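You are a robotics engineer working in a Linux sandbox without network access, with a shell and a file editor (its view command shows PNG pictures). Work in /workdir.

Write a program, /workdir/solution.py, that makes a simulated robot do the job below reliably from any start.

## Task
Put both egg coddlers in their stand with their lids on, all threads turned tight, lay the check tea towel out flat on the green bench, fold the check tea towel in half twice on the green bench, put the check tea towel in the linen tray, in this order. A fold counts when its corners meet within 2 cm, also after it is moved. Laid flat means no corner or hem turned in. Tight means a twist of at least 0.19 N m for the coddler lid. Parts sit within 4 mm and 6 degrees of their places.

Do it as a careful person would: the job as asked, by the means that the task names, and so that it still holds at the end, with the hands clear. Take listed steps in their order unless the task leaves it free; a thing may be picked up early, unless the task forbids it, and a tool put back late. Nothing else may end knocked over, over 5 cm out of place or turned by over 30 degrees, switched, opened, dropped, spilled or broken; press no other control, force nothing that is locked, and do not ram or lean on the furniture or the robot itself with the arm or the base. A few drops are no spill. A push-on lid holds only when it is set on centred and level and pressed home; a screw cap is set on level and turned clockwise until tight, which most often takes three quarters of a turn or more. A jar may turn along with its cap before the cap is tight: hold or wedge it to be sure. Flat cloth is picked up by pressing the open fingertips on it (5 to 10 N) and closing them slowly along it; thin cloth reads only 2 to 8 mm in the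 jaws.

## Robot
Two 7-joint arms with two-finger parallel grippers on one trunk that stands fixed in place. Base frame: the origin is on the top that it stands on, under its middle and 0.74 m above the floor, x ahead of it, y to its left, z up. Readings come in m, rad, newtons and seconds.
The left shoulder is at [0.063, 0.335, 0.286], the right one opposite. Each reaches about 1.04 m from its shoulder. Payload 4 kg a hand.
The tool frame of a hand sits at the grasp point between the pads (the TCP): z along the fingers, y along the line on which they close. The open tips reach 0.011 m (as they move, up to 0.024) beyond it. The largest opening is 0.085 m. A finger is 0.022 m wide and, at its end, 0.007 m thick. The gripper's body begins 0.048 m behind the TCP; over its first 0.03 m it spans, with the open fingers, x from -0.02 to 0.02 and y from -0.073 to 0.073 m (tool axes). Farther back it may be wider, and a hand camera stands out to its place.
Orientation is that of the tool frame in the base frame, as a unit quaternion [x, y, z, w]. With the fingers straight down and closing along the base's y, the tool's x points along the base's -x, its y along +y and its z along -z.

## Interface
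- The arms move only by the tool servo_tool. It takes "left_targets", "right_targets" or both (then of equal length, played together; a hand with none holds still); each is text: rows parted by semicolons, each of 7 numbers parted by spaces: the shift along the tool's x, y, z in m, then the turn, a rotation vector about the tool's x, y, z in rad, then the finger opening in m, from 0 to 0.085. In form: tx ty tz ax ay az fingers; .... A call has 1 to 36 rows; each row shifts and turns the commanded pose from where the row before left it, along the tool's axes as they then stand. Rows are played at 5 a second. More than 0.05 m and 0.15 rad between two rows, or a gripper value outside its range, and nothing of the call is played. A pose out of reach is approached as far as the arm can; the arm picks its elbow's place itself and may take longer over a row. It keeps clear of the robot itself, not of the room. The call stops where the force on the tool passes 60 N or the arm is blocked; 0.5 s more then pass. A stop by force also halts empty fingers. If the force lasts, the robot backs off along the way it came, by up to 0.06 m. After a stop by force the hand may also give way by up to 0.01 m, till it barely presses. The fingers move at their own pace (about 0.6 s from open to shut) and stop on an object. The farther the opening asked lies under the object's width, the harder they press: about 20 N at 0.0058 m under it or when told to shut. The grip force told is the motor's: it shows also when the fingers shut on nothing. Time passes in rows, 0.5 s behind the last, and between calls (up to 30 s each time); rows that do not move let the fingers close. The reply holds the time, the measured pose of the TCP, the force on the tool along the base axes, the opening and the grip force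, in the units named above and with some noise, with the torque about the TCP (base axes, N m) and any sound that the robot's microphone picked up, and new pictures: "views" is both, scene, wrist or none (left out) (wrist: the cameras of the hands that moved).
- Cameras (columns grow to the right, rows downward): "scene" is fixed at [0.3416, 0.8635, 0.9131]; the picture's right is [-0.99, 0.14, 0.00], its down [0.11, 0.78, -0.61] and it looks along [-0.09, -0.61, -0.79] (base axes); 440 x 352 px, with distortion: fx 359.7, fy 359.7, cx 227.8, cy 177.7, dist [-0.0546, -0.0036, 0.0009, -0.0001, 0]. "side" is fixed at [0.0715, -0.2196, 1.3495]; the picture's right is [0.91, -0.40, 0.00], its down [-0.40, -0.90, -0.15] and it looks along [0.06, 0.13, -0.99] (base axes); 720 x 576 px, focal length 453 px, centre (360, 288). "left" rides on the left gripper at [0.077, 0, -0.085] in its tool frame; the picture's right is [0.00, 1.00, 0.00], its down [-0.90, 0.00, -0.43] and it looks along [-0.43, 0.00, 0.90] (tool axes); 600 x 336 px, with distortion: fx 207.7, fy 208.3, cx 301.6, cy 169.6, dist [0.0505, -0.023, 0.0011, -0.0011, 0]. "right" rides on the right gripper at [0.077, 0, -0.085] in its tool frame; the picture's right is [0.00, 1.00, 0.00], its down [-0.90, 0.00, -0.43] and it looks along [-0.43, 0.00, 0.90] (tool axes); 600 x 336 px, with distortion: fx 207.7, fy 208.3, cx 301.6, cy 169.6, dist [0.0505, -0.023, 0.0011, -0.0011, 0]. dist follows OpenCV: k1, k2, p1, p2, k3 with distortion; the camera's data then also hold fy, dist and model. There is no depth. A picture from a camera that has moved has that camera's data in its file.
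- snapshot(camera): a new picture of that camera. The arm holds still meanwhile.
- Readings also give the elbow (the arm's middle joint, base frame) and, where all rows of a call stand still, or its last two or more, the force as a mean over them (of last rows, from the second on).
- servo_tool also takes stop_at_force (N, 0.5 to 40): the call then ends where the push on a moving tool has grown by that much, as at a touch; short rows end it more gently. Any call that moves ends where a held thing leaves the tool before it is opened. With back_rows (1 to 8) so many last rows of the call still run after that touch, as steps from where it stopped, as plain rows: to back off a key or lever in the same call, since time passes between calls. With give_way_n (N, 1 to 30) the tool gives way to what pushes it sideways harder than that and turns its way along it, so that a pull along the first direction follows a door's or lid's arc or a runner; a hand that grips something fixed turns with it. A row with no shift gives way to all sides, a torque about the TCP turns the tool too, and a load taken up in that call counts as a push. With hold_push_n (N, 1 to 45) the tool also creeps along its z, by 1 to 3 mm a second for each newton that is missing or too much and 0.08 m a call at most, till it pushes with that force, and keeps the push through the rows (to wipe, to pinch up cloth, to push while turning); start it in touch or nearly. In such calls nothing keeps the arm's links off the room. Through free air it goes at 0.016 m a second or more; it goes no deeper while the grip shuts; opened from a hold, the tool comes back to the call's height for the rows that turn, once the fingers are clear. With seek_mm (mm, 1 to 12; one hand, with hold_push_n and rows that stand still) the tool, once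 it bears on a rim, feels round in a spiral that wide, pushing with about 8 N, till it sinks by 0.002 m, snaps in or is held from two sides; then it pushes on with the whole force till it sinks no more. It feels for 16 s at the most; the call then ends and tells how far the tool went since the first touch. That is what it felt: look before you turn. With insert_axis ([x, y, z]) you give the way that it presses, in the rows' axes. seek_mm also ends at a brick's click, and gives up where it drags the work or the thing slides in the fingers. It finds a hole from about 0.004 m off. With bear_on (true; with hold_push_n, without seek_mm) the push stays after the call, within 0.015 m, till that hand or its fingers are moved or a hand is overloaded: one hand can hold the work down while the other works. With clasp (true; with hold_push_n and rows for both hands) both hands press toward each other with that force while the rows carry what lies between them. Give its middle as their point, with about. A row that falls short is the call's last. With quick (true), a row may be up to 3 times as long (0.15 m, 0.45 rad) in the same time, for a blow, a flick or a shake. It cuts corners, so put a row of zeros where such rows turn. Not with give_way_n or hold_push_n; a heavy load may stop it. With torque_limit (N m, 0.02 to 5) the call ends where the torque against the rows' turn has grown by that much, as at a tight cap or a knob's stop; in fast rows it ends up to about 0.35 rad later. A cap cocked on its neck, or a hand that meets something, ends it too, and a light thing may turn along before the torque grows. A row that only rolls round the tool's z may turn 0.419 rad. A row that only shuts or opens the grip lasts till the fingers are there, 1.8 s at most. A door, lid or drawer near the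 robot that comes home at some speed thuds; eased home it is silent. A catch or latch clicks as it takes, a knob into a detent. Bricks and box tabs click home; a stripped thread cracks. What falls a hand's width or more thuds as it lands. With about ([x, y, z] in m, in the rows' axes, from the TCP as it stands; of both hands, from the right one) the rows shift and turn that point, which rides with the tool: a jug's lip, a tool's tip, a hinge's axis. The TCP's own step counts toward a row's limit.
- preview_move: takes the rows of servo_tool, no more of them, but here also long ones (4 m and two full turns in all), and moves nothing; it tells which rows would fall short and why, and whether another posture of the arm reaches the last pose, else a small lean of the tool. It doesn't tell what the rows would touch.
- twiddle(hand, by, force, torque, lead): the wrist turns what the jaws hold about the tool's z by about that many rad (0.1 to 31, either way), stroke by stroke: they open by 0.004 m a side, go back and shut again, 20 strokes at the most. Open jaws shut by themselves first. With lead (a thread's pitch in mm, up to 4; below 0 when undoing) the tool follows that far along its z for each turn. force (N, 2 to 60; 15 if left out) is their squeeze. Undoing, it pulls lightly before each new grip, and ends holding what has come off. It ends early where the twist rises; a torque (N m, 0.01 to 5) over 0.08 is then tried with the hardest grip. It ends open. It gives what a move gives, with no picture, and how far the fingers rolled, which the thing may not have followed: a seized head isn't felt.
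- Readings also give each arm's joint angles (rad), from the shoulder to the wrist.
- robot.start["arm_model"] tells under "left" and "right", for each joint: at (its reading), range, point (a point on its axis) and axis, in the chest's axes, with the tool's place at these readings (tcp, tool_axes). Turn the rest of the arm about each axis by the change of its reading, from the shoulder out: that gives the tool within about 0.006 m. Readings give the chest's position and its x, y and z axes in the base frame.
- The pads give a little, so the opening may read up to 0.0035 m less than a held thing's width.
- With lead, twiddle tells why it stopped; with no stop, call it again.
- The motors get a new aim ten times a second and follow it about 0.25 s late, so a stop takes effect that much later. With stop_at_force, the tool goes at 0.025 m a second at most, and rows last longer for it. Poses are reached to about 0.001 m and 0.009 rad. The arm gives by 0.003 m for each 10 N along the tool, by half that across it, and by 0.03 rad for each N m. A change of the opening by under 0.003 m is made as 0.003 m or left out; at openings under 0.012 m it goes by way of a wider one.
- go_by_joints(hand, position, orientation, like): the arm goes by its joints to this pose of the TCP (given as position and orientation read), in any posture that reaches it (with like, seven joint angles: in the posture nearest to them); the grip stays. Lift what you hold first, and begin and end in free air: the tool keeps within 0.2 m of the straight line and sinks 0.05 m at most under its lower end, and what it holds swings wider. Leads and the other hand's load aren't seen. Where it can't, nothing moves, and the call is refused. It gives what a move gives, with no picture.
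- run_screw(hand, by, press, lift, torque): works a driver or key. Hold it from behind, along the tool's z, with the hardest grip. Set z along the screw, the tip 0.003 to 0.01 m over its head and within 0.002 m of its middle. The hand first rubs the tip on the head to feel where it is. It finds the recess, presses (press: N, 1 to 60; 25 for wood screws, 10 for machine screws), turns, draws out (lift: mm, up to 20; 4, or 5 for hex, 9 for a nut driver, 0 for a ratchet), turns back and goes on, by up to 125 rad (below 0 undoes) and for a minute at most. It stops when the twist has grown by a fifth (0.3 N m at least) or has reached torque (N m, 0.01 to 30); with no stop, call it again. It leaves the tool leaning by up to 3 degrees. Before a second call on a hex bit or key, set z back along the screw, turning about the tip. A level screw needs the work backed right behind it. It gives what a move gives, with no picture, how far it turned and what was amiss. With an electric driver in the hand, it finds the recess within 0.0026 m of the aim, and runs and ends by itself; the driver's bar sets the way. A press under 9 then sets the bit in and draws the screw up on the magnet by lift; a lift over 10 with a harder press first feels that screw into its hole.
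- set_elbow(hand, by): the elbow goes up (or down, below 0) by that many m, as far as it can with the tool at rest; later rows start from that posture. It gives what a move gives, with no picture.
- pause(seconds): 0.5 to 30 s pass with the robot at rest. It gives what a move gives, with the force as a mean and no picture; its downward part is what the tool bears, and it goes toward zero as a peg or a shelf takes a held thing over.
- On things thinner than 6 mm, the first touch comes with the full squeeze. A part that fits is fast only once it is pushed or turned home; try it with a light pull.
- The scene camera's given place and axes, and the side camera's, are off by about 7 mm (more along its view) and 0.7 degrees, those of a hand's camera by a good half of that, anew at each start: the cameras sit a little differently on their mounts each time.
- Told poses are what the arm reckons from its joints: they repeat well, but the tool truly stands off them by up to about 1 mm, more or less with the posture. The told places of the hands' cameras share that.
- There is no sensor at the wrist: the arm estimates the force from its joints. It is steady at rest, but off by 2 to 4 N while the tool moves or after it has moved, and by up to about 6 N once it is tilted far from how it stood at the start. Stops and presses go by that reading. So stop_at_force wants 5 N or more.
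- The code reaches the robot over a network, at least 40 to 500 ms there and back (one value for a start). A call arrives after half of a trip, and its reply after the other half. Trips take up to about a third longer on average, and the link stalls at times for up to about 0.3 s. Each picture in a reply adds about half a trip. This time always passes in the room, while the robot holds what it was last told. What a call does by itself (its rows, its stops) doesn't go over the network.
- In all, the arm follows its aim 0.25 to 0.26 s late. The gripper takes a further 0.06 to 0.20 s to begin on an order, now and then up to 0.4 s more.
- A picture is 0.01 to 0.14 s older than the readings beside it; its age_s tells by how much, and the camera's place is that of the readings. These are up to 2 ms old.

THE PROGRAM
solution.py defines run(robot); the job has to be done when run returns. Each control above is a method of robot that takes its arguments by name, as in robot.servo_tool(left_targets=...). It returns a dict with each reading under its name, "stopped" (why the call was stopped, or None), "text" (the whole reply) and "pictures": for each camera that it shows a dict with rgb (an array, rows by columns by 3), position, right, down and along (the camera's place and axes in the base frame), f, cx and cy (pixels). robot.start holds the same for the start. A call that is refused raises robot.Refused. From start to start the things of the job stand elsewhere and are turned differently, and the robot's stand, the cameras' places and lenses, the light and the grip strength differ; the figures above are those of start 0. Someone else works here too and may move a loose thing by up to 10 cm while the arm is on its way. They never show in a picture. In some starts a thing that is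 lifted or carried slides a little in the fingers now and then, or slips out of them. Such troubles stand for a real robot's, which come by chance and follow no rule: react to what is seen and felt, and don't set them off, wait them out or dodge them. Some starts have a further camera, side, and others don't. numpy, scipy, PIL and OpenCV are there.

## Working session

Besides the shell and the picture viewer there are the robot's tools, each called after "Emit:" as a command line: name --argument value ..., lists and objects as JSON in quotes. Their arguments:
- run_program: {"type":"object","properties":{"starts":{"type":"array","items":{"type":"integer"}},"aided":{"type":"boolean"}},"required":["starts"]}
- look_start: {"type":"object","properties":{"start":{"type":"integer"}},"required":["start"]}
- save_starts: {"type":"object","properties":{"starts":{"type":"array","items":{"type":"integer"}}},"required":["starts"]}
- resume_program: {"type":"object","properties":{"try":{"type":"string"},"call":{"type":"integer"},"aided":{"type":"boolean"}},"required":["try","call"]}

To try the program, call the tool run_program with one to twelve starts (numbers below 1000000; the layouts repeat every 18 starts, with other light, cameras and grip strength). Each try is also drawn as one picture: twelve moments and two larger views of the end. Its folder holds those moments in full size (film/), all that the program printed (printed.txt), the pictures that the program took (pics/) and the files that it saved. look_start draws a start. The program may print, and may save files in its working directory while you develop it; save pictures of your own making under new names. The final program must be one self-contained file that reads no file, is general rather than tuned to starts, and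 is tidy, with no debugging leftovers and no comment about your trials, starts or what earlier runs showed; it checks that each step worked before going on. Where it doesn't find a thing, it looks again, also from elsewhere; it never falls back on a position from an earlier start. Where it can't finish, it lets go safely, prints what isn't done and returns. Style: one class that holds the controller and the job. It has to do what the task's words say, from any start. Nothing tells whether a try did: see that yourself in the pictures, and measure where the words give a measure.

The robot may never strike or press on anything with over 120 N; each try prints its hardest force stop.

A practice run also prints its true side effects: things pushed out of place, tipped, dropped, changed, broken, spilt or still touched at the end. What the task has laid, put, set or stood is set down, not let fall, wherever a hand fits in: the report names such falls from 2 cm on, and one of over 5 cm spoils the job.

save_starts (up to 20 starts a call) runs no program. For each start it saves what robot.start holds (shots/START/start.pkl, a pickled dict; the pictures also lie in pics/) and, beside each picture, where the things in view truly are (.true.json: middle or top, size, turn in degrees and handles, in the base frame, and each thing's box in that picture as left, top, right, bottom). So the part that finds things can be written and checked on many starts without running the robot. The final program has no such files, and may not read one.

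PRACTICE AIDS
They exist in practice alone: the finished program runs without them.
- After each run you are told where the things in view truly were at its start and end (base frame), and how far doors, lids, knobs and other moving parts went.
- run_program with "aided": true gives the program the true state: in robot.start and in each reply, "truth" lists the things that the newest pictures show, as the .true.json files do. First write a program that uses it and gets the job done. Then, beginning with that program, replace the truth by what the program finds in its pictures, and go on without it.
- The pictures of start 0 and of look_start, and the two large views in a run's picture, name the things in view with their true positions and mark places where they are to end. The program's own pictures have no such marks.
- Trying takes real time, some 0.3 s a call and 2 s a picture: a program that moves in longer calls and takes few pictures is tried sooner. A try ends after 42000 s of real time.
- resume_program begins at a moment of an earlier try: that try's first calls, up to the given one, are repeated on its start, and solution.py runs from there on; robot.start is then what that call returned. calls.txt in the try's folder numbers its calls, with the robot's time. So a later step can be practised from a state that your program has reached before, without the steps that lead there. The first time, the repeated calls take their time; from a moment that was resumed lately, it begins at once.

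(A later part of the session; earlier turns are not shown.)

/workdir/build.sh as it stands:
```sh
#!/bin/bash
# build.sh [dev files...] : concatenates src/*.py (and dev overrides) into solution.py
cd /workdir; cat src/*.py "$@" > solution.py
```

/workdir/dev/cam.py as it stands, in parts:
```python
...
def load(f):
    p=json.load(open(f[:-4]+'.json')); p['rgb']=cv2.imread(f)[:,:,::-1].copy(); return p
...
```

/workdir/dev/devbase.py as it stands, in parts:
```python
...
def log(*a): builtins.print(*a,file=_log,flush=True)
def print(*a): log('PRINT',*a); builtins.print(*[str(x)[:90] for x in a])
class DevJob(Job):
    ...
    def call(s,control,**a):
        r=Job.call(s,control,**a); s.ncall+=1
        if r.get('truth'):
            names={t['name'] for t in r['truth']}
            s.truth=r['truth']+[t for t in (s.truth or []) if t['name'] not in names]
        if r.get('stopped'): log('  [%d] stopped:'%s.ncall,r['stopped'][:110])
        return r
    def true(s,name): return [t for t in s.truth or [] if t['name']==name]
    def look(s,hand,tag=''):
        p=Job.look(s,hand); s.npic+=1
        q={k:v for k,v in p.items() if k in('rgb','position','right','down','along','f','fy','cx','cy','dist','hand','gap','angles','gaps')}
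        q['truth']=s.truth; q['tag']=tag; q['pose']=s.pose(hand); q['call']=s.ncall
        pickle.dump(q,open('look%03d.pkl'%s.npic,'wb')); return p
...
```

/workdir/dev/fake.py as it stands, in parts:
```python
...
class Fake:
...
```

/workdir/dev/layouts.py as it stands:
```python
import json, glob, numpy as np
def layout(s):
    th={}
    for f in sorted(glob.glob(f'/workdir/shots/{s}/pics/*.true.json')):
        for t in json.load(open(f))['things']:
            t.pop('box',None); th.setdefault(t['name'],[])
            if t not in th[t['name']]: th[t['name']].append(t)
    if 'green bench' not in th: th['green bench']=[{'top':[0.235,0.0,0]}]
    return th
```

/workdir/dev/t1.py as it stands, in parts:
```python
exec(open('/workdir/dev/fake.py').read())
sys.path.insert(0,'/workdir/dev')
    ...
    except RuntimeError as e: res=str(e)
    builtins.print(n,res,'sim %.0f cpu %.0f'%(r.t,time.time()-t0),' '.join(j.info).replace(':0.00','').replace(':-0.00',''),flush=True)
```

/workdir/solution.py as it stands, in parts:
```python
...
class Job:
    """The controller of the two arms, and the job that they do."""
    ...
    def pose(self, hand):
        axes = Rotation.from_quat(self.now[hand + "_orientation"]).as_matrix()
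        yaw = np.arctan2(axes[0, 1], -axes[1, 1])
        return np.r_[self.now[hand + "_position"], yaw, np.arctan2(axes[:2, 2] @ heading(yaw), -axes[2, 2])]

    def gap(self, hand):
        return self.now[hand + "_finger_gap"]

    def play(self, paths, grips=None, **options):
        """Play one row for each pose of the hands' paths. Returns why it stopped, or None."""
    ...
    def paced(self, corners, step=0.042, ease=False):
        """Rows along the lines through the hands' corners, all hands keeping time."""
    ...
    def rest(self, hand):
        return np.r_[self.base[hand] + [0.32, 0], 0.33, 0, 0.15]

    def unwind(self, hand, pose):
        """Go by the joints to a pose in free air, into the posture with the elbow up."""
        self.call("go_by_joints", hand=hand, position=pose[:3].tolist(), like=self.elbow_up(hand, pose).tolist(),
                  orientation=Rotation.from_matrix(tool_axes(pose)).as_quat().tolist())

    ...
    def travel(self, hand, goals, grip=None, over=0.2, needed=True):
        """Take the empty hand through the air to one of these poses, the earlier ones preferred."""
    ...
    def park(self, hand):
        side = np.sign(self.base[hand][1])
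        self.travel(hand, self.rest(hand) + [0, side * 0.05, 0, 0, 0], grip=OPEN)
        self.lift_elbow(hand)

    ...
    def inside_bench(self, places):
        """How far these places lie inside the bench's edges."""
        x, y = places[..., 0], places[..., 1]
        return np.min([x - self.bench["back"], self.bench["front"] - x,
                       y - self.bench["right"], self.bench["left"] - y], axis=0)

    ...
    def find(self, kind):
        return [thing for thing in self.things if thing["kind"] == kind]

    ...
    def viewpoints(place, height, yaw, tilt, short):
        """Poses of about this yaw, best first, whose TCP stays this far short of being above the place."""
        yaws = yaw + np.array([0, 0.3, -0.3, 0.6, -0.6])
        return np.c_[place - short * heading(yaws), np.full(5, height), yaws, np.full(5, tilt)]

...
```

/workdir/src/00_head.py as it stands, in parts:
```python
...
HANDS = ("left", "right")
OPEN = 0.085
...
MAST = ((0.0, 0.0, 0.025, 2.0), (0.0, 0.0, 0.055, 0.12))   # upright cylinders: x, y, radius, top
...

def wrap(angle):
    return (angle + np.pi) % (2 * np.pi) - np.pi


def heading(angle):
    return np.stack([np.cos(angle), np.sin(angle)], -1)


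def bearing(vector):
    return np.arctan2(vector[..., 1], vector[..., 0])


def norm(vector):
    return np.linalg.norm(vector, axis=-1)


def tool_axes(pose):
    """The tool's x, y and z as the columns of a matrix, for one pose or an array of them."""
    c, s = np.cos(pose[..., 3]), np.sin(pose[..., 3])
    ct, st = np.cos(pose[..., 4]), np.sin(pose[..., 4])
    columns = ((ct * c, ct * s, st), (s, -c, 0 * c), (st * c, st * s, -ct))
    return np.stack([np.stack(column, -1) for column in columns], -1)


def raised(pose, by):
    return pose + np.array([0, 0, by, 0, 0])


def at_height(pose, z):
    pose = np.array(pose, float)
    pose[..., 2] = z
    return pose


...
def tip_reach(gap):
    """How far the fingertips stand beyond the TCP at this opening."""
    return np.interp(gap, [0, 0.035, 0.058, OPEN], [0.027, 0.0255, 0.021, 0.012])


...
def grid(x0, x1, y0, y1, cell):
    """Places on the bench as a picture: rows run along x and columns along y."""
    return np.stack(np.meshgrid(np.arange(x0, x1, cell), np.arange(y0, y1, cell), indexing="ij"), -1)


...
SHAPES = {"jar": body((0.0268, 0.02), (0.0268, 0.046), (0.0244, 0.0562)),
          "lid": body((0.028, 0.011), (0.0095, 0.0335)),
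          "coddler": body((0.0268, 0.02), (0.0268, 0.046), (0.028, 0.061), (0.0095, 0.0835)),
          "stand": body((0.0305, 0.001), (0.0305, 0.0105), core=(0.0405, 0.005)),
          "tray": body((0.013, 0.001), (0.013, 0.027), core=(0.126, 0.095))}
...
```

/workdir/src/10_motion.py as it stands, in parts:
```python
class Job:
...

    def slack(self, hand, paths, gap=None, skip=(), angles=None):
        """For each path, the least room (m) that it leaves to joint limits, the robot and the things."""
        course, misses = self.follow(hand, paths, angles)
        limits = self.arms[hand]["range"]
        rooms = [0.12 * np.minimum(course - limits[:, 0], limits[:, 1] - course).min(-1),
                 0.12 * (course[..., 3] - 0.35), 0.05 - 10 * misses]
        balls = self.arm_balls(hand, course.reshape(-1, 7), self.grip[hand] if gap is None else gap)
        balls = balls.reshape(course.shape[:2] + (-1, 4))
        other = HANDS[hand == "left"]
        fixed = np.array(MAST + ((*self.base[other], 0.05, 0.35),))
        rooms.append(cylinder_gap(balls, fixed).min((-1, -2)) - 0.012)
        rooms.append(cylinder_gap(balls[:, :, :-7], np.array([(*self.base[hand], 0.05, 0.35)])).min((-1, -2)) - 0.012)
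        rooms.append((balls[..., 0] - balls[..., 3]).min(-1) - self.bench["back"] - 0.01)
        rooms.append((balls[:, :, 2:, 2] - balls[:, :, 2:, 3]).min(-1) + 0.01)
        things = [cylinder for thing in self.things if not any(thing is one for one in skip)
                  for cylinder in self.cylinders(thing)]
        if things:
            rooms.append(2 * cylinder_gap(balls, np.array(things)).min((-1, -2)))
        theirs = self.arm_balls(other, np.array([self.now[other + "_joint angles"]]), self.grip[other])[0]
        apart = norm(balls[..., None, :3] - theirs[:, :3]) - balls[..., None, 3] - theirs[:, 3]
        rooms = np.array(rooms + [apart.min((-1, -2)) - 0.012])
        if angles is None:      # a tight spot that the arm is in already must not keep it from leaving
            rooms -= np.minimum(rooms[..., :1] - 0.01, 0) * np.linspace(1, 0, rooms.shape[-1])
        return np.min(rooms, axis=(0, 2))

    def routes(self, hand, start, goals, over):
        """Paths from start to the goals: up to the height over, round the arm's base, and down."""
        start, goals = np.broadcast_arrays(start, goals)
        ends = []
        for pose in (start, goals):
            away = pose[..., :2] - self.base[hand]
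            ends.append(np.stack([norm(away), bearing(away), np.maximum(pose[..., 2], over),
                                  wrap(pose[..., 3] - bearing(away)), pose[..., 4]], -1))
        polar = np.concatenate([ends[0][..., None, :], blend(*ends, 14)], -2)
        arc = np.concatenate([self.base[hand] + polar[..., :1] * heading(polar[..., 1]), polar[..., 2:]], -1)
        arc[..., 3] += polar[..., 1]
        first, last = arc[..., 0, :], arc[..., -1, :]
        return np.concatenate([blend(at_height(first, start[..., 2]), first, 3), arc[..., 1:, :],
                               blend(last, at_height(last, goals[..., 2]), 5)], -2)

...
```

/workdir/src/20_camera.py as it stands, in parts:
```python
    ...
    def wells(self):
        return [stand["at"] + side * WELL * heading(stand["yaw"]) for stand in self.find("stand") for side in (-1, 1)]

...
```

View /workdir/view/a.png

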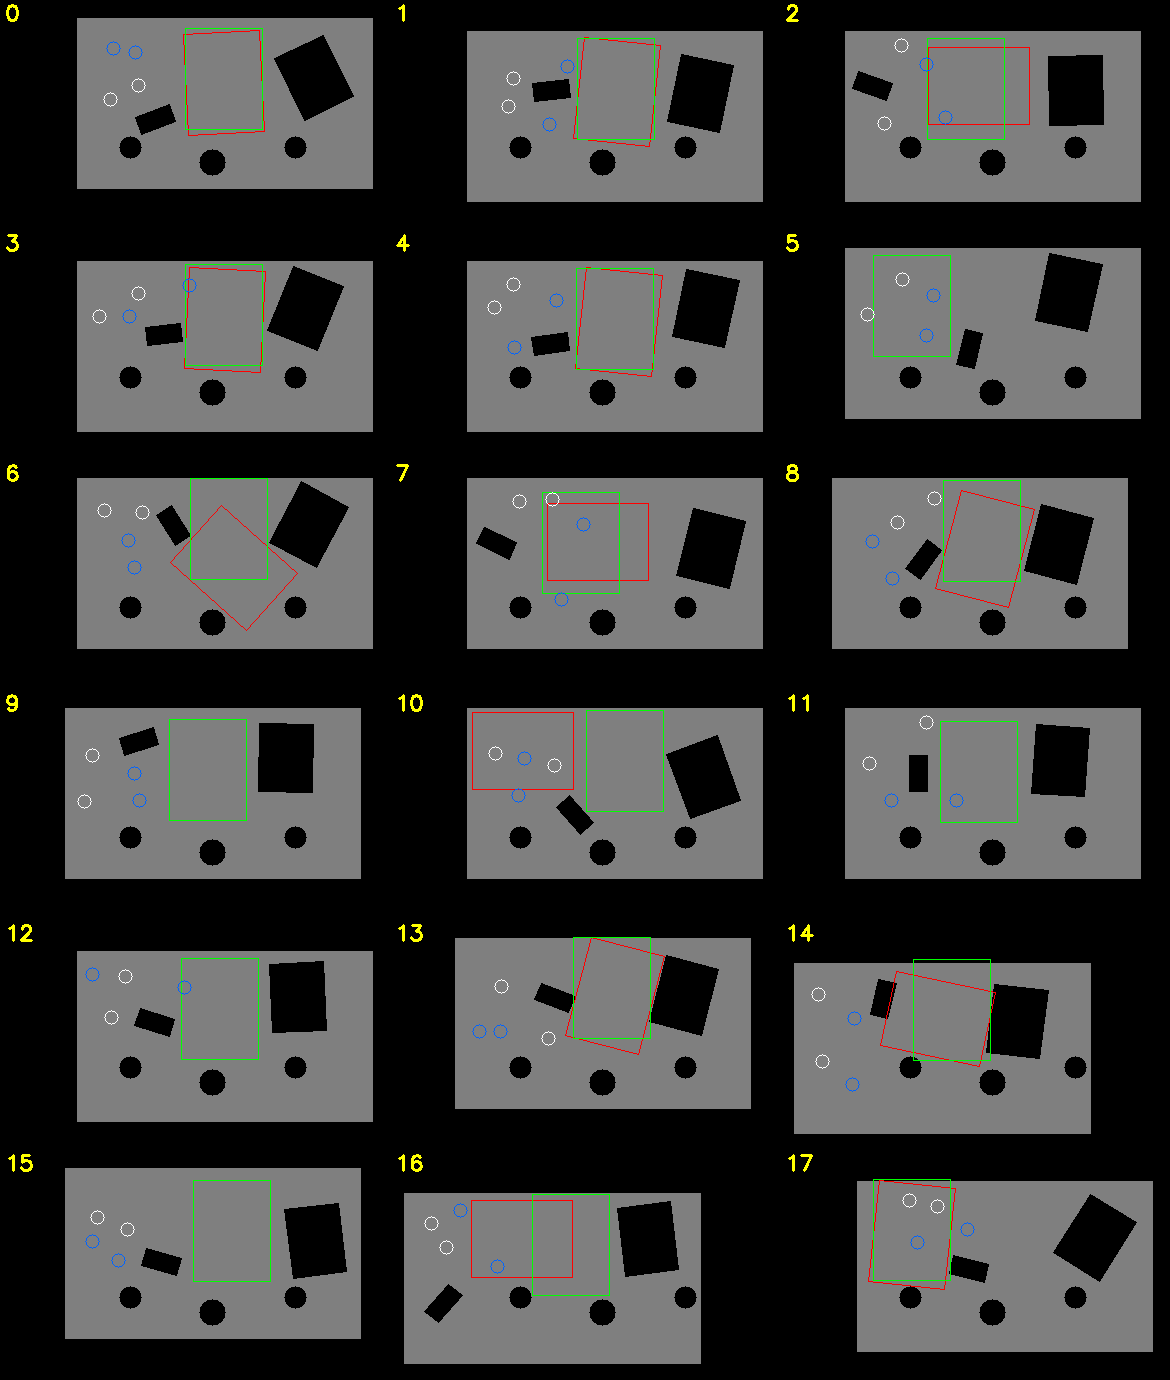

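```bash
cd /workdir
cat > src/40_towel.py <<'EOF'
    # ------------------------------------------------------------------ handling cloth

    def spot(self, ahead, left):
        """A place given from the middle of the area that the flat towel is to cover."""
        return self.area[:2] + ahead * heading(self.area[2]) + left * heading(self.area[2] + np.pi / 2)

    def choose_area(self):
        """Find the place between the arms that leaves most room round the flat towel."""
        rim = np.array([(a * LONG / 2, b * SHORT / 2) for a in np.linspace(-1, 1, 21) for b in np.linspace(-1, 1, 15)
                        if max(abs(a), abs(b)) == 1])
        middles = grid(0.2, 0.42, -0.15, 0.15, 0.005).reshape(-1, 2)
        posts = np.array([MAST[1][:3]] + [(*self.base[hand], 0.06) for hand in HANDS])
        best = -np.inf
        for yaw in np.arange(-0.24, 0.25, 0.06):
            places = middles[:, None] + rim @ [heading(yaw), heading(yaw + np.pi / 2)]
            rooms = [self.inside_bench(places) + 0.012, (norm(places[..., None, :] - posts[:, :2]) - posts[:, 2]).min(-1)]
            rooms += [self.outside(self.find(kind)[0], places) for kind in ("stand", "tray")]
            merit = np.minimum(np.min(rooms, axis=(0, 2)), 0.035) - 0.03 * abs(yaw) + 0.05 * middles[:, 0]
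            merit -= 0.05 * abs(middles[:, 1])
            if merit.max() > best:
                best, self.area = merit.max(), np.r_[middles[np.argmax(merit)], yaw]

    @staticmethod
    def outside(thing, places):
        """How far these places lie outside the stand or the tray."""
        half = abs(SHAPES[thing["kind"]][:, :2]).max(0)
        local = abs((places - thing["at"]) @ np.array([heading(thing["yaw"]), heading(thing["yaw"] + np.pi / 2)]).T)
        return norm(np.maximum(local - half, 0)) + np.minimum((local - half).max(-1), 0)

    @staticmethod
    def touches(place, closing, tilts=(0, -0.25, 0.25, -0.5, 0.5)):
        """Poses in which the tips meet the bench at a place and close along a direction, upright ones first."""
        poses = np.array([(*place, 0.011 * abs(np.sin(tilt)), closing + side * np.pi / 2, tilt)
                          for tilt in tilts for side in (1, -1)])
        poses[:, :3] -= tip_reach(PINCH) * tool_axes(poses)[..., 2]
        return poses

    def together(self, ways, step=0.03, **options):
        """Move the hands through their poses in step with each other, starting and ending gently."""
        stopped = self.play(self.paced(ways, step, ease=True), **options)
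        if stopped:
            raise RuntimeError(f"a move with the towel was stopped: {stopped}")

    def work_fingers(self, hands, openings, **options):
        rows = "; ".join(f"0 0 0 0 0 0 {opening:.4f}" for opening in openings)
        self.grip.update({hand: float(openings[-1]) for hand in hands})
        self.call("servo_tool", **{hand + "_targets": rows for hand in hands}, **options)

    def pinch(self, poses, width=PINCH, push=7, thick=0.003):
        """Press the open tips on the cloth and close them slowly along it. Returns the gaps."""
        grips = {hand: width for hand in poses}
        self.play(self.paced({hand: raised(pose, thick + 0.004) for hand, pose in poses.items()}, 0.02), grips)
        self.work_fingers(poses, np.r_[[width] * 4, np.linspace(width, 0, 9)[1:], 0, 0], hold_push_n=push)
        return {hand: self.gap(hand) for hand in poses}

    def release(self, hands, width=0.02):
        self.work_fingers(hands, np.r_[np.linspace(0.005, width, 3), width])
        self.play(self.paced({hand: raised(self.pose(hand), 0.07) for hand in hands}, 0.02))

    def reaching(self, hand, place, z, tilt):
        """The pose at a place in which the hand faces away from its arm's base."""
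        return np.r_[place, z, bearing(place - self.base[hand]), tilt]

    def trail(self, hand):
        """Let the towel hang from one hand, then draw it out across the area. Its far tip is a corner."""
        side, here = np.sign(self.base[hand][1]), self.pose(hand)
        start, way = self.spot(0.18, -side * 0.12), heading(self.area[2] + side * 2.3)
        hang = np.array([at_height(here, 0.2), self.reaching(hand, here[:2], 0.45, 0.6),
                         self.reaching(hand, start, 0.56, 0.9)])
        hang[:, 3] = here[3] + np.r_[0, wrap(hang[1:, 3] - here[3])]
        self.together({hand: hang}, 0.04)
        lay = np.array([self.reaching(hand, start + along * way, z, tilt)
                        for along, z, tilt in ((0.04, 0.5, 0.7), (0.16, 0.43, 0.4), (0.44, 0.2, -0.1))])
        self.together({hand: lay})

    def abreast(self, stations, apart, yaw=0.0):
        """Poses of both hands, side by side, at stations (ahead, z, tilt) along the area."""
        ways = {}
        for hand, side in zip(HANDS, (1, -1)):
            ways[hand] = np.array([(*self.spot(ahead, side * apart / 2), z, self.area[2] + side * yaw, tilt)
                                   for ahead, z, tilt in stations])
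        return ways

EOF
python3 - <<'EOF'
p='/workdir/src/00_head.py'; s=open(p).read()
s=s.replace("\n\ndef wrap(angle):","\nLONG, SHORT = 0.4, 0.3              # the towel's sides\nPINCH = 0.035                       # opening from which cloth is pinched\n\n\ndef wrap(angle):",1)
open(p,'w').write(s)
EOF
cat > dev/x4.py <<'EOF'
import random
class Experiment(DevJob):
    def towel(s): return s.true('check tea towel')[0]
    def corners(s): return np.array(s.towel()['own_corners'])
    def scene(s,tag):
        r=s.call('snapshot',camera='scene'); s.nsc=getattr(s,'nsc',0)+1
        cv2.imwrite('sc%02d_%s.png'%(s.nsc,tag),r['pictures']['scene']['rgb'][:,:,::-1])
        t=s.towel(); log('[%d] %.0fs'%(s.ncall,s.now['time_s']),tag,np.round(1000*s.corners()).astype(int).tolist(),'open',t.get('lies_open'),'top',t.get('top_z'),'gaps',s.gap('left'),s.gap('right'))
    def peer(s,hand,place,tag,z=0.25):
        yaw=bearing(place-s.base[hand])
        s.travel(hand,s.viewpoints(place,z,yaw,0.3,0.06),grip=OPEN,needed=False); s.look(hand,tag); s.scene(tag)
    def grab(s,spec,tag,**k):
        """spec: hand -> candidate poses"""
        poses={}
        for h,c in spec.items():
            s.travel(h,raised(c,0.06),grip=k.get('width',PINCH),over=0.14); poses[h]=raised(s.pose(h),-0.06)
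            poses[h]=min(c,key=lambda p:norm(p[:3]-poses[h][:3])+abs(wrap(p[3]-poses[h][3]))+abs(p[4]-poses[h][4]))
        g=s.pinch(poses,**k)
        log('  pinch',tag,k,{h:(g[h],s.pose(h),s.now[h+'_wrist_force'][2]) for h in g})
        return g
    def one(s,hand,corner,inward,tag,thick=0.003):
        for d,across in s.v['tips']:
            c=s.touches(corner[:2]+d*heading(inward),inward+across*np.pi/2)
            if s.grab({hand:c},'%s %s %s'%(tag,d,across),thick=thick)[hand]>0.0008: return d
            s.release([hand],0.035); s.scene('missed'); corner=min(s.corners(),key=lambda c:norm(c-corner))
        raise RuntimeError('no pinch')
    def together(s,ways,step=0.03,**o):
        for _ in range(2):
            try: return Job.together(s,ways,step,**o)
            except RuntimeError as e:
                log('  TROUBLE',s.gap('left'),s.gap('right'))
                ways={h:np.atleast_2d(w)[-1:] for h,w in ways.items()}
        raise RuntimeError('stopped')
    def main(s):
        s.v=v=dict(tips=random.choice([[(0.035,1),(0.045,1),(0.055,1)],[(0.035,0),(0.045,0),(0.055,1)]]),
                   hem=random.choice([(0.013,0.028),(0.018,0.033)]),open=random.choice([0.02,0.035]),width2=random.choice([0.035,0.05]),push2=random.choice([7,10]),edge=random.choice([0,1]))
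        log(v)
        for h in reversed(HANDS): s.unwind(h,s.rest(h))
        s.scene('start'); b=s.true('green bench')[0]['top']; s.bench=dict(back=b[0]-.34,front=b[0]+.34,right=b[1]-.59,left=b[1]+.59)
        for h in HANDS: s.look(h,'heap')
        K={'egg coddler':'jar','coddler lid':'lid','coddler stand':'stand','dry tray':'tray'}
        s.things=[dict(kind=K[t['name']],at=np.array((t.get('centre') or t['top'])[:2]),z=0.0,yaw=np.radians(t['yaw']+90)) for t in s.truth if t['name'] in K]
        s.choose_area(); log('area',s.area)
        a,o=('left','right') if s.area[1]<0.02 else ('right','left'); side=1 if a=='left' else -1
        c=s.corners(); mid=np.array(s.towel()['centre']); first=3
        s.one(a,c[3],bearing(mid-c[3]),'heap',0.01)
        for _ in range(3):
            s.trail(a); s.peer(o,s.spot(0.1,-side*0.06),'kite')
            c=s.corners(); held=np.argmax(c[:,2]); here=s.pose(a); far=np.argmax(norm(c[:,:2]-here[:2]))
            log('  kite d %.3f off %.3f'%(norm(c[far,:2]-here[:2]),norm(c[held]-here[:3]-0.02*tool_axes(here)[:,2])))
            if norm(c[held]-here[:3])<0.08: break
            s.release([a]); s.park(o); s.one(a,c[far],bearing(here[:2]-c[far,:2]),'tip')
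        s.one(o,c[far],bearing(here[:2]-c[far,:2]),'tip')
        w=s.abreast([(0.1,0.25,0.1)],0.36,-0.4); s.together(w)
        s.together(s.abreast([(0.25,0.33,0.45)],0.41,-0.4)); s.scene('diag_hang')
        s.together(s.abreast([(0.2,0.28,0.3),(0.12,0.22,0.1),(-0.03,0.12,-0.1)],0.41,-0.4)); s.scene('diag')
        s.release([o]); s.peer(o,s.spot(0.14,0),'diag_laid',0.22)
        c=s.corners(); B=held^1; inward=bearing((c[held]-c[B])[:2]/0.3+(c[far]-c[B])[:2]/0.4)
        s.one(o,c[B],inward,'B')
        s.together(s.abreast([(0.08,0.25,0.1)],0.22,-0.4))
        s.together(s.abreast([(0.02,0.4,0.3),(-0.08,0.46,0.35)],0.23,-0.4)); s.scene('hang')
        s.together(s.abreast([(-0.05,0.41,0.3),(0.05,0.34,0.2),(0.18,0.2,0.1),(0.18,0.11,0),(0.14,0.045,0)],0.23,-0.4))
        s.release(HANDS); s.park(o); s.peer(a,s.spot(0,0),'laid_away')
        def hem_pinch(tag):
            c=s.corners(); near=sorted([c[i] for i in min(((0,1),(2,3)),key=lambda ij:c[list(ij),0].mean())],key=lambda p:-p[1])
            u=(near[0]-near[1])[:2]; L=norm(u); u/=L; n=np.array([u[1],-u[0]]); d,e=v['hem']
            g=s.grab({h:s.touches(p[:2]+d*n-k*e*u,bearing(u))[1::2] for h,p,k in zip(HANDS,near,(1,-1))},tag)
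            return g,L
        g,L=hem_pinch('hem')
        apart=SHORT-2*v['hem'][1]-PINCH+0.002
        s.together(s.abreast([(0.03,0.2,0),(0.15,0.4,0.4),(0.28,0.44,0.7)],apart)); s.scene('hang2')
        end=-LONG/2+v['hem'][0]
        s.together(s.abreast([(0.27,0.33,0.5),(0.1,0.2,0.1),(end+0.09,0.07,-0.3),(end+0.012,0.031,-0.45)],apart)); s.scene('down')
        s.release(HANDS,v['open']); s.park(o); s.peer(a,s.spot(0,0),'flat',0.3)
        # fold 1
        c=s.corners()[:,:2]; ends=sorted([(c[1]+c[2])/2,(c[0]+c[3])/2],key=lambda p:-p[1]); u=ends[0]-ends[1]; L=norm(u); u/=L
        s.grab({'left':s.touches(ends[0]-0.02*u,bearing(u)-np.pi/2)[1::2],'right':s.touches(ends[1]+0.02*u,bearing(u)-np.pi/2)[::2]},'fold1')
        s.together(s.abreast([(0,0.1,0),(0.05,0.22,0),(0.19,0.245,0)],L-0.04,-np.pi/2)); s.scene('hang3')
        s.together(s.abreast([(0.17,0.21,0),(0.08,0.14,0),(-0.02,0.06,0),(-0.06,0.032,0)],L-0.04,-np.pi/2))
        s.release(HANDS,0.014); s.park(o); s.peer(a,s.spot(0.04,0),'fold1',0.25)
        # fold 2
        c=s.corners()[:,:2]; p,q=(c[1]+c[2])/2,(c[0]+c[3])/2; u=(p-q)/norm(p-q)*np.sign(p[1]-q[1]); n=np.array([u[1],-u[0]]); m=(p+q)/2
        far,near=m-0.022*n,m-0.172*n; yaw=bearing(n)
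        s.park(a)
        s.grab({'right':s.touches(near,yaw+np.pi/2,(-0.0,0.2))[::2],'left':s.touches(far,yaw+np.pi/2,(-0.0,-0.2))[1::2]},'fold2',width=v['width2'],push=v['push2'],thick=0.005)
        P={h:s.pose(h) for h in HANDS}; mv=lambda L:{h:np.array([P[h]+np.r_[y*u,z,0,0] for y,z in L]) for h in HANDS}
        s.together(mv([(0,0.08),(0.03,0.16),(0.12,0.175)])); s.scene('hang4')
        s.together(mv([(0.10,0.14),(0.04,0.09),(-0.03,0.03),(-0.06,0.006)]))
        s.release(HANDS,0.016); s.park('left'); s.peer('right',s.spot(0.04,0),'fold2',0.22)
        # tray
        c=s.corners()[:,:2]; edge=(P['left'][:2]+P['right'][:2])/2-0.06*u
        s.grab({'right':s.touches(edge+(0.008 if v['edge'] else 0.025)*u,bearing(u))[1::2]},'pad',width=0.045,push=v['push2'],thick=0.01)
        t=s.find('tray')[0]; ty=t['yaw']-np.pi*round(t['yaw']/np.pi); w=heading(ty+np.pi/2); here=s.pose('right')
        T=lambda y,z:np.r_[t['at']+y*w,z,ty,-0.2 if norm(t['at']-s.base['right'])<0.27 else 0]
        s.together({'right':np.array([raised(here,0.1)+np.r_[-0.04*u,0,0,0],T(0.16,0.2),T(0.08,0.2)])}); s.scene('hang5')
        s.together({'right':np.array([T(0.06,0.15),T(0,0.1),T(-0.06,0.04)])})
        s.release(['right'],0.02); s.peer('right',t['at'],'tray',0.22)
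EOF
./build.sh dev/devbase.py dev/x4.py; python3 -c "
import ast;ast.parse(open('/workdir/solution.py').read())"; python3 - <<'EOF'
import json
print([t for t in json.load(open('/workdir/shots/0/pics/000_scene.true.json'))['things'] if 'towel' in t['name']])
EOF
```

```text
[{'name': 'check tea towel', 'centre': [0.302, -0.044, 0.018], 'corners': [[0.358, 0.062, 0.013], [0.205, -0.01, 0.015], [0.277, -0.173, 0.016], [0.389, -0.141, 0.001]], 'top_z': 0.055, 'own_corners': [[0.331, 0.069, 0.003], [0.247, 0.047, 0.001], [0.262, 0.001, 0.034], [0.377, -0.112, 0.001]], 'lies_open': 0.24, 'box': [179, 107, 233, 160]}]
```

```bash
cd /workdir && sed -i 's/s.touches(near,yaw+np.pi\/2,(-0.0,0.2))/s.touches(near,yaw+np.pi\/2,(-0.1,-0.25))/; s/s.touches(far,yaw+np.pi\/2,(-0.0,-0.2))/s.touches(far,yaw+np.pi\/2,(-0.1,-0.25))/' dev/x4.py && ./build.sh dev/devbase.py dev/x4.py && cat > dev/t4.py <<'EOF'
exec(open('/workdir/dev/fake.py').read())
code=open('/workdir/src/10_motion.py').read()
body_=code[code.index('    def slack('):code.index('    def routes(')].replace('return np.min(rooms, axis=(0, 2))','self.last=np.min(rooms,axis=2); return np.min(rooms, axis=(0, 2))').replace('if angles is None:  ','if 0:  ')
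exec('class S:\n'+body_)
names=['lim','elb','miss','fixed','own','wall','bench','things','other']
class T(Experiment):
    def look(s,*a): pass
    def scene(s,tag):
        s.tag=tag; S_=lambda *L:np.array([np.r_[s.spot(a,b),z] for a,b,z in L])
        if tag=='start': s.C=np.array(s.towel()['own_corners']); s.truth=[t for t in s.truth if t['name'] not in('egg coddler','coddler lid')]; return
        side=1 if s.area[1]<0.02 else -1; a='left' if side>0 else 'right'
        if tag=='kite': s.C=S_((0,0,0),(0.16,-side*0.1,0),(0,0,0),(0,0,0)); s.C[3]=s.pose(a)[:3]; s.C[[0,2]]=(s.C[1]+s.C[3])/2*[1,1,0]
        if tag=='diag_laid': s.C=S_((0,0,0),(0,-side*0.2,0),(0.17,side*0.07,0),(-0.03,side*0.21,0.1))
        if tag=='laid_away': s.C=S_((-0.04,0.15,0),(-0.04,-0.15,0),(0.15,0,0),(0.15,0,0))
        if tag=='flat': s.C=S_((0.2,0.15,0),(0.2,-0.15,0),(-0.2,-0.15,0),(-0.2,0.15,0))
        if tag=='fold1': s.C=S_((0.13,0.15,0),(0.13,-0.15,0),(0.13,-0.15,0),(0.13,0.15,0))
    def corners(s): return s.C
    def choose_area(s):
        Job.choose_area(s); st=s.find('stand')[0]; s.things+=[dict(kind='coddler',at=w,z=0.012,yaw=0) for w in s.wells()]; s.info.append(str(s.area.round(2)))
    def unwind(s,h,p): s.info.append('U'); Job.unwind(s,h,p)
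    def play(s,paths,grips=None,**o):
        for k in range(len(next(iter(paths.values())))):
            Job.play(s,{h:p[k:k+1] for h,p in paths.items()},grips,**o); s.robot.t-=0.8
            for h in paths:
                S.slack(s,h,paths[h][None,k:k+1]); r=s.last[:,0]
                if r.min()<0: key=(s.tag,h[0],names[r.argmin()]); s.bad[key]=min(s.bad.get(key,0),round(r.min(),3))
        s.robot.t+=0.8
for n in (map(int,sys.argv[1:]) if sys.argv[1:] else range(18)):
    r=Fake(n); j=r.job=T(r); j.info=[]; j.bad={}; t0=time.time()
    try: j.main(); res='ok'
    except RuntimeError as e: res=j.tag+' '+str(e)
    builtins.print(n,res,'sim %.0f'%r.t,' '.join(j.info[2:]),' '.join('%s/%s/%s %.3f'%(*k,v) for k,v in j.bad.items()),flush=True)
EOF
(python3 dev/t4.py 0 1 2 3 4 5 6 7 8 > /tmp/o1 2>&1 & python3 dev/t4.py 9 10 11 12 13 14 15 16 17 > /tmp/o2 2>&1; wait; cat /tmp/o1 /tmp/o2)
```

```text
0 ok sim 215 [ 0.35 -0.03  0.  ] diag_laid/r/wall -0.030 hang/r/wall -0.029 hang5/r/things -0.034
1 ok sim 215 [ 0.3  -0.05  0.  ] diag_laid/r/wall -0.041 hang/r/wall -0.040 hang3/r/lim -0.001 hang5/r/things -0.033
2 ok sim 215 [0.3 0.  0. ] hang5/r/things -0.033
3 ok sim 214 [ 0.32 -0.05  0.  ] diag_laid/r/wall -0.022 hang/r/wall -0.021 hang5/r/things -0.034
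4 ok sim 216 [ 0.3  -0.05  0.  ] start/l/other -0.007 diag_laid/r/wall -0.041 hang/r/wall -0.040 hang3/r/lim -0.001 hang5/r/things -0.034
5 ok sim 215 [0.28 0.02 0.  ] diag_laid/l/wall -0.051 diag_laid/r/wall -0.025 hang/l/wall -0.050 hang/r/wall -0.025 hang2/l/things -0.060 down/l/things -0.035 fold1/r/things -0.007 hang5/r/things -0.034
6 ok sim 215 [0.35 0.11 0.  ] start/r/wall -0.016 diag_laid/l/wall -0.083 hang/l/wall -0.082 laid_away/l/things -0.004 hang5/r/things -0.034
7 ok sim 212 [0.35 0.   0.  ] start/l/other -0.004 diag_laid/r/wall -0.008 hang/r/wall -0.007 hang5/r/things -0.033
8 ok sim 210 [0.36 0.04 0.  ] diag_laid/l/wall -0.044 hang/l/wall -0.043 hang5/r/things -0.033
9 ok sim 210 [0.35 0.   0.  ] diag_laid/r/wall -0.009 hang/r/wall -0.008 hang5/r/things -0.034
10 ok sim 215 [ 0.37 -0.09  0.  ] diag_laid/r/wall -0.051 hang/r/wall -0.050 hang5/r/things -0.033
11 ok sim 212 [0.35 0.03 0.  ] diag_laid/l/wall -0.026 hang/l/wall -0.025 hang5/r/things -0.034
12 ok sim 215 [ 0.3  -0.03  0.  ] start/l/other -0.010 diag_laid/r/wall -0.021 hang/r/wall -0.020 hang5/r/things -0.034
13 laid_away the left hand finds no free way sim 111 [0.36 0.15 0.  ] U diag_laid/l/wall -0.075 hang/l/wall -0.074
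Traceback (most recent call last):
  File "/workdir/dev/t4.py", line 30, in <module>
    try: j.main(); res='ok'
         ~~~~~~^^
  File "<string>", line 1170, in main
  File "<string>", line 371, in park
  File "<string>", line 362, in travel
  File "<string>", line 352, in planned
  File "<string>", line 223, in move
  File "/workdir/dev/t4.py", line 23, in play
    Job.play(s,{h:p[k:k+1] for h,p in paths.items()},grips,**o); s.robot.t-=0.8
    ~~~~~~~~^^^^^^^^^^^^^^^^^^^^^^^^^^^^^^^^^^^^^^^^^^^^^^^^^^^
  File "<string>", line 191, in play
  File "<string>", line 1054, in call
  File "<string>", line 165, in call
  File "<string>", line 23, in servo_tool
AssertionError: [ 0.0226 -0.016  -0.0541 -0.0624  0.035  -0.1162  0.014 ]
```

```bash
cd /workdir && sed -i 's/(0.02,0.4,0.3),(-0.08,0.46,0.35)/(0.02,0.4,0.05),(-0.07,0.455,0.0)/; s/(-0.05,0.41,0.3),(0.05,0.34,0.2),(0.18,0.2,0.1)/(-0.04,0.405,0.0),(0.05,0.34,0.0),(0.18,0.2,0.0)/' dev/x4.py && ./build.sh dev/devbase.py dev/x4.py && python3 dev/t4.py 0 1 8 10 15
```

```text
0 ok sim 215 [ 0.35 -0.03  0.  ] hang5/r/things -0.034
1 ok sim 215 [ 0.3  -0.05  0.  ] hang3/r/lim -0.001 hang5/r/things -0.033
8 ok sim 218 [0.36 0.04 0.  ] hang5/r/things -0.033
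10 ok sim 211 [ 0.37 -0.09  0.  ] hang5/r/things -0.033
15 ok sim 215 [ 0.35 -0.06  0.  ] hang5/r/things -0.033
```

Emit:
run_program --starts '[72,73,76,80,81,82,87,90]' --aided true

```text
start 72: the program ran to its end; ended at 229 s after 79 calls; force stops 0; side effects: none; picture: runs/012_start72/film.png
truly, at the start (base frame, m): coddler stand middle [0.172, 0.228, 0.01], turned -160.0 degrees; egg coddler middle [0.439, 0.31, 0.029], turned 176.0 degrees; egg coddler middle [0.455, 0.396, 0.029], turned 30.0 degrees; coddler lid middle [0.254, 0.41, 0.018], turned -158.0 degrees; coddler lid middle [0.309, 0.297, 0.018], turned 40.0 degrees; check tea towel middle [0.302, -0.044, 0.018], its own corners [[0.331, 0.069, 0.003], [0.247, 0.047, 0.001], [0.262, 0.001, 0.034], [0.377, -0.112, 0.001]], 24% lying open; green bench top [0.235, -0.05, 0.0], turned 90.0 degrees; dry tray top [0.339, -0.406, 0.006], turned 116.0 degrees
truly, at the end (base frame, m): coddler stand middle [0.172, 0.228, 0.01], turned -160.0 degrees; egg coddler middle [0.439, 0.31, 0.029], turned 176.0 degrees; egg coddler middle [0.455, 0.396, 0.029], turned 30.0 degrees; coddler lid middle [0.254, 0.41, 0.018], turned -158.0 degrees; coddler lid middle [0.309, 0.297, 0.018], turned 40.0 degrees; check tea towel middle [0.325, 0.065, 0.011], its own corners [[0.34, 0.119, 0.001], [0.195, 0.088, 0.001], [0.485, 0.064, 0.015], [0.544, 0.035, 0.003]], 31% lying open; green bench top [0.235, -0.05, 0.0], turned 90.0 degrees; dry tray top [0.339, -0.406, 0.006], turned 116.0 degrees; linen tray middle [0.339, -0.406, 0.015], turned 116.0 degrees
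FAILED ^^^^^^^^^^^^^^^^^^^^^^^^^^^^^^^^^^^^^^^^^^^^^^^^^
  File "solution.py", line 366, in travel
    raise RuntimeError(f"the {hand} hand finds no free way")
RuntimeError: the right hand finds no free way

start 73: the program ran to its end; ended at 117 s after 42 calls; force stops 0; side effects: none; picture: runs/012_start73/film.png
truly, at the start (base frame, m): coddler stand middle [0.287, 0.205, 0.01], turned 6.0 degrees; egg coddler middle [0.385, 0.14, 0.029], turned 111.0 degrees; egg coddler middle [0.151, 0.212, 0.029], turned 119.0 degrees; coddler lid middle [0.225, 0.377, 0.018], turned -158.0 degrees; coddler lid middle [0.338, 0.357, 0.018], turned -104.0 degrees; check tea towel middle [0.319, -0.029, 0.02], its own corners [[0.38, 0.07, 0.004], [0.291, 0.074, 0.001], [0.296, 0.003, 0.059], [0.435, -0.127, 0.001]], 27% lying open; green bench top [0.185, -0.05, 0.0], turned 90.0 degrees; dry tray top [0.276, -0.392, 0.006], turned 78.0 degrees
truly, at the end (base frame, m): coddler stand middle [0.287, 0.205, 0.01], turned 6.0 degrees; egg coddler middle [0.385, 0.14, 0.029], turned 111.0 degrees; egg coddler middle [0.151, 0.212, 0.029], turned 119.0 degrees; coddler lid middle [0.225, 0.377, 0.018], turned -158.0 degrees; coddler lid middle [0.338, 0.357, 0.018], turned -104.0 degrees; check tea towel middle [0.453, -0.113, 0.018], its own corners [[0.363, -0.161, 0.003], [0.52, -0.112, 0.001], [0.441, -0.12, 0.014], [0.474, 0.062, 0.001]], 21% lying open; green bench top [0.185, -0.05, 0.0], turned 90.0 degrees; dry tray top [0.276, -0.392, 0.006], turned 78.0 degrees; linen tray middle [0.276, -0.392, 0.015], turned 78.0 degrees
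FAILED ^^^^^^^^^^^^^^^^^^^^^^^^^^^^^^^^^^^^^^^^^^^^^^^^^
  File "solution.py", line 366, in travel
    raise RuntimeError(f"the {hand} hand finds no free way")
RuntimeError: the right hand finds no free way

start 76: the program ran to its end; ended at 121 s after 42 calls; force stops 0; side effects: none; picture: runs/012_start76/film.png
truly, at the start (base frame, m): coddler stand middle [0.195, 0.207, 0.01], turned -172.0 degrees; egg coddler middle [0.18, 0.351, 0.029], turned 177.0 degrees; egg coddler middle [0.37, 0.184, 0.029], turned -168.0 degrees; coddler lid middle [0.342, 0.434, 0.018], turned -128.0 degrees; coddler lid middle [0.432, 0.357, 0.018], turned -94.0 degrees; check tea towel middle [0.278, -0.114, 0.018], its own corners [[0.336, -0.007, 0.002], [0.25, 0.0, 0.001], [0.272, -0.075, 0.041], [0.369, -0.23, 0.001]], 26% lying open; green bench top [0.185, -0.05, 0.0], turned 90.0 degrees; dry tray top [0.335, -0.413, 0.006], turned 78.0 degrees
truly, at the end (base frame, m): coddler stand middle [0.195, 0.207, 0.01], turned -172.0 degrees; egg coddler middle [0.18, 0.351, 0.029], turned 177.0 degrees; egg coddler middle [0.37, 0.184, 0.029], turned -168.0 degrees; coddler lid middle [0.342, 0.434, 0.018], turned -128.0 degrees; coddler lid middle [0.432, 0.357, 0.018], turned -94.0 degrees; check tea towel middle [0.362, 0.075, 0.012], its own corners [[0.25, -0.013, 0.001], [0.315, 0.071, 0.001], [0.302, 0.078, 0.031], [0.453, 0.047, 0.017]], 26% lying open; green bench top [0.185, -0.05, 0.0], turned 90.0 degrees; dry tray top [0.335, -0.413, 0.006], turned 78.0 degrees; linen tray middle [0.335, -0.413, 0.015], turned 78.0 degrees
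FAILED ^^^^^^^^^^^^^^^^^^^^^^^^^^^^^^^^^^^^^^^^^^^^^^^^^
  File "solution.py", line 366, in travel
    raise RuntimeError(f"the {hand} hand finds no free way")
RuntimeError: the right hand finds no free way

start 80: the program ran to its end; ended at 131 s after 49 calls; force stops 0; side effects: none; picture: runs/012_start80/film.png
truly, at the start (base frame, m): coddler stand middle [0.251, 0.275, 0.01], turned -127.0 degrees; egg coddler middle [0.326, 0.482, 0.029], turned 47.0 degrees; egg coddler middle [0.178, 0.399, 0.029], turned -104.0 degrees; coddler lid middle [0.496, 0.233, 0.018], turned -57.0 degrees; coddler lid middle [0.399, 0.378, 0.018], turned 52.0 degrees; check tea towel middle [0.371, 0.056, 0.017], its own corners [[0.386, 0.178, 0.003], [0.307, 0.142, 0.001], [0.237, 0.003, 0.003], [0.506, -0.045, 0.001]], 31% lying open; green bench top [0.235, 0.05, 0.0], turned 90.0 degrees; dry tray top [0.313, -0.266, 0.006], turned 75.0 degrees; linen tray middle [0.313, -0.266, 0.015], turned 75.0 degrees
truly, at the end (base frame, m): coddler stand middle [0.251, 0.275, 0.01], turned -127.0 degrees; egg coddler middle [0.326, 0.482, 0.029], turned 47.0 degrees; egg coddler middle [0.178, 0.399, 0.029], turned -104.0 degrees; coddler lid middle [0.496, 0.233, 0.018], turned -57.0 degrees; coddler lid middle [0.399, 0.378, 0.018], turned 52.0 degrees; check tea towel middle [0.432, -0.076, 0.016], its own corners [[0.262, -0.12, 0.001], [0.416, -0.088, 0.001], [0.456, -0.065, 0.004], [0.498, -0.073, 0.023]], 23% lying open; green bench top [0.235, 0.05, 0.0], turned 90.0 degrees; dry tray top [0.313, -0.266, 0.006], turned 75.0 degrees; linen tray middle [0.313, -0.266, 0.015], turned 75.0 degrees
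FAILED ^^^^^^^^^^^^^^^^^^^^^^^^^^^^^^^^^^^^^^^^^^^^^^^^^^
  File "solution.py", line 366, in travel
    raise RuntimeError(f"the {hand} hand finds no free way")
RuntimeError: the left hand finds no free way

start 81: the program ran to its end; ended at 84 s after 28 calls; force stops 0; side effects: dry towel is still touched; picture: runs/012_start81/film.png
truly, at the start (base frame, m): coddler stand middle [0.445, 0.294, 0.01], turned -162.0 degrees; egg coddler middle [0.21, 0.293, 0.029], turned 111.0 degrees; egg coddler middle [0.315, 0.312, 0.029], turned -66.0 degrees; coddler lid middle [0.388, 0.481, 0.018], turned -75.0 degrees; coddler lid middle [0.205, 0.513, 0.018], turned -36.0 degrees; check tea towel middle [0.325, 0.011, 0.02], its own corners [[0.392, 0.099, 0.005], [0.311, 0.126, 0.001], [0.293, 0.044, 0.052], [0.392, -0.085, 0.001]], 25% lying open; green bench top [0.235, 0.0, 0.0], turned 90.0 degrees; dry tray top [0.378, -0.295, 0.006], turned 89.0 degrees; linen tray middle [0.378, -0.295, 0.015], turned 89.0 degrees
truly, at the end (base frame, m): coddler stand middle [0.445, 0.294, 0.01], turned -162.0 degrees; egg coddler middle [0.21, 0.293, 0.029], turned 111.0 degrees; egg coddler middle [0.315, 0.312, 0.029], turned -66.0 degrees; coddler lid middle [0.388, 0.481, 0.018], turned -75.0 degrees; coddler lid middle [0.205, 0.513, 0.018], turned -36.0 degrees; check tea towel middle [0.334, 0.086, 0.025], its own corners [[0.458, 0.017, 0.001], [0.276, -0.101, 0.038], [0.481, 0.136, 0.003], [0.36, 0.221, 0.082]], 35% lying open; green bench top [0.235, 0.0, 0.0], turned 90.0 degrees; dry tray top [0.378, -0.295, 0.006], turned 89.0 degrees; linen tray middle [0.378, -0.295, 0.015], turned 89.0 degrees
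FAILED ^^^^^^^^^^^^^^^^^^^^^^^^^^^^^^^^^^^^^^^^^^^^^^^^^
  File "solution.py", line 366, in travel
    raise RuntimeError(f"the {hand} hand finds no free way")
RuntimeError: the right hand finds no free way

start 82: the program ran to its end; ended at 90 s after 28 calls; force stops 0; side effects: dry towel is still touched; picture: runs/012_start82/film.png
truly, at the start (base frame, m): coddler stand middle [0.149, 0.109, 0.01], turned -48.0 degrees; egg coddler middle [0.376, 0.311, 0.029], turned 159.0 degrees; egg coddler middle [0.23, 0.337, 0.029], turned -177.0 degrees; coddler lid middle [0.349, 0.192, 0.018], turned -161.0 degrees; coddler lid middle [0.398, 0.428, 0.018], turned 79.0 degrees; check tea towel middle [0.309, -0.013, 0.017], its own corners [[0.391, 0.074, 0.005], [0.307, 0.096, 0.001], [0.277, 0.044, 0.022], [0.369, -0.128, 0.001]], 27% lying open; green bench top [0.235, -0.05, 0.0], turned 90.0 degrees; dry tray top [0.301, -0.405, 0.006], turned 110.0 degrees
truly, at the end (base frame, m): coddler stand middle [0.149, 0.109, 0.01], turned -48.0 degrees; egg coddler middle [0.376, 0.311, 0.029], turned 159.0 degrees; egg coddler middle [0.23, 0.337, 0.029], turned -177.0 degrees; coddler lid middle [0.349, 0.192, 0.018], turned -161.0 degrees; coddler lid middle [0.398, 0.428, 0.018], turned 79.0 degrees; check tea towel middle [0.354, 0.087, 0.024], its own corners [[0.286, 0.183, 0.01], [0.237, 0.107, 0.008], [0.518, 0.116, 0.003], [0.339, 0.1, 0.077]], 30% lying open; green bench top [0.235, -0.05, 0.0], turned 90.0 degrees; dry tray top [0.301, -0.405, 0.006], turned 110.0 degrees; linen tray middle [0.301, -0.405, 0.015], turned 110.0 degrees
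FAILED ^^^^^^^^^^^^^^^^^^^^^^^^^^^^^^^^^^^^^^^^^^^^^^^^^
  File "solution.py", line 366, in travel
    raise RuntimeError(f"the {hand} hand finds no free way")
RuntimeError: the right hand finds no free way

start 87: the program ran to its end; ended at 321 s after 107 calls; force stops 0; side effects: none; picture: runs/012_start87/film.png
truly, at the start (base frame, m): coddler stand middle [0.201, 0.205, 0.01], turned -16.0 degrees; egg coddler middle [0.208, 0.376, 0.029], turned -99.0 degrees; egg coddler middle [0.284, 0.479, 0.029], turned -91.0 degrees; coddler lid middle [0.332, 0.342, 0.018], turned -147.0 degrees; coddler lid middle [0.381, 0.459, 0.018], turned 8.0 degrees; check tea towel middle [0.324, -0.034, 0.02], its own corners [[0.315, 0.077, 0.012], [0.246, 0.032, 0.001], [0.254, -0.006, 0.001], [0.437, -0.108, 0.001]], 23% lying open; green bench top [0.235, 0.0, 0.0], turned 90.0 degrees; dry tray top [0.287, -0.413, 0.006], turned 97.0 degrees
truly, at the end (base frame, m): coddler stand middle [0.201, 0.205, 0.01], turned -16.0 degrees; egg coddler middle [0.208, 0.376, 0.029], turned -99.0 degrees; egg coddler middle [0.284, 0.479, 0.029], turned -91.0 degrees; coddler lid middle [0.332, 0.342, 0.018], turned -147.0 degrees; coddler lid middle [0.381, 0.459, 0.018], turned 8.0 degrees; check tea towel middle [0.308, -0.318, 0.018], its own corners [[0.278, -0.266, 0.001], [0.283, -0.514, 0.007], [0.235, -0.189, 0.001], [0.237, -0.295, 0.025]], 32% lying open; green bench top [0.235, 0.0, 0.0], turned 90.0 degrees; dry tray top [0.287, -0.413, 0.006], turned 97.0 degrees; linen tray middle [0.287, -0.413, 0.015], turned 97.0 degrees

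start 90: the program ran to its end; ended at 180 s after 63 calls; force stops 0; side effects: none; picture: runs/012_start90/film.png
truly, at the start (base frame, m): coddler stand middle [0.172, 0.228, 0.01], turned -160.0 degrees; egg coddler middle [0.439, 0.31, 0.029], turned 176.0 degrees; egg coddler middle [0.455, 0.396, 0.029], turned 30.0 degrees; coddler lid middle [0.254, 0.41, 0.018], turned -158.0 degrees; coddler lid middle [0.309, 0.297, 0.018], turned 40.0 degrees; check tea towel middle [0.302, -0.044, 0.018], its own corners [[0.331, 0.069, 0.003], [0.247, 0.047, 0.001], [0.262, 0.001, 0.034], [0.377, -0.112, 0.001]], 24% lying open; green bench top [0.235, -0.05, 0.0], turned 90.0 degrees; dry tray top [0.339, -0.406, 0.006], turned 116.0 degrees; linen tray middle [0.339, -0.406, 0.015], turned 116.0 degrees
truly, at the end (base frame, m): coddler stand middle [0.172, 0.228, 0.01], turned -160.0 degrees; egg coddler middle [0.439, 0.31, 0.029], turned 176.0 degrees; egg coddler middle [0.455, 0.396, 0.029], turned 30.0 degrees; coddler lid middle [0.254, 0.41, 0.018], turned -158.0 degrees; coddler lid middle [0.309, 0.297, 0.018], turned 40.0 degrees; check tea towel middle [0.354, -0.043, 0.02], its own corners [[0.407, -0.104, 0.034], [0.374, 0.137, 0.001], [0.411, -0.093, 0.001], [0.268, -0.197, 0.006]], 32% lying open; green bench top [0.235, -0.05, 0.0], turned 90.0 degrees; dry tray top [0.339, -0.406, 0.006], turned 116.0 degrees; linen tray middle [0.339, -0.406, 0.015], turned 116.0 degrees
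FAILED ^^^^^^^^^^^^^^^^^^^^^^^^^^^^^^^^^^^^^^^^^^^^^^^^^
  File "solution.py", line 366, in travel
    raise RuntimeError(f"the {hand} hand finds no free way")
RuntimeError: the right hand finds no free way
```

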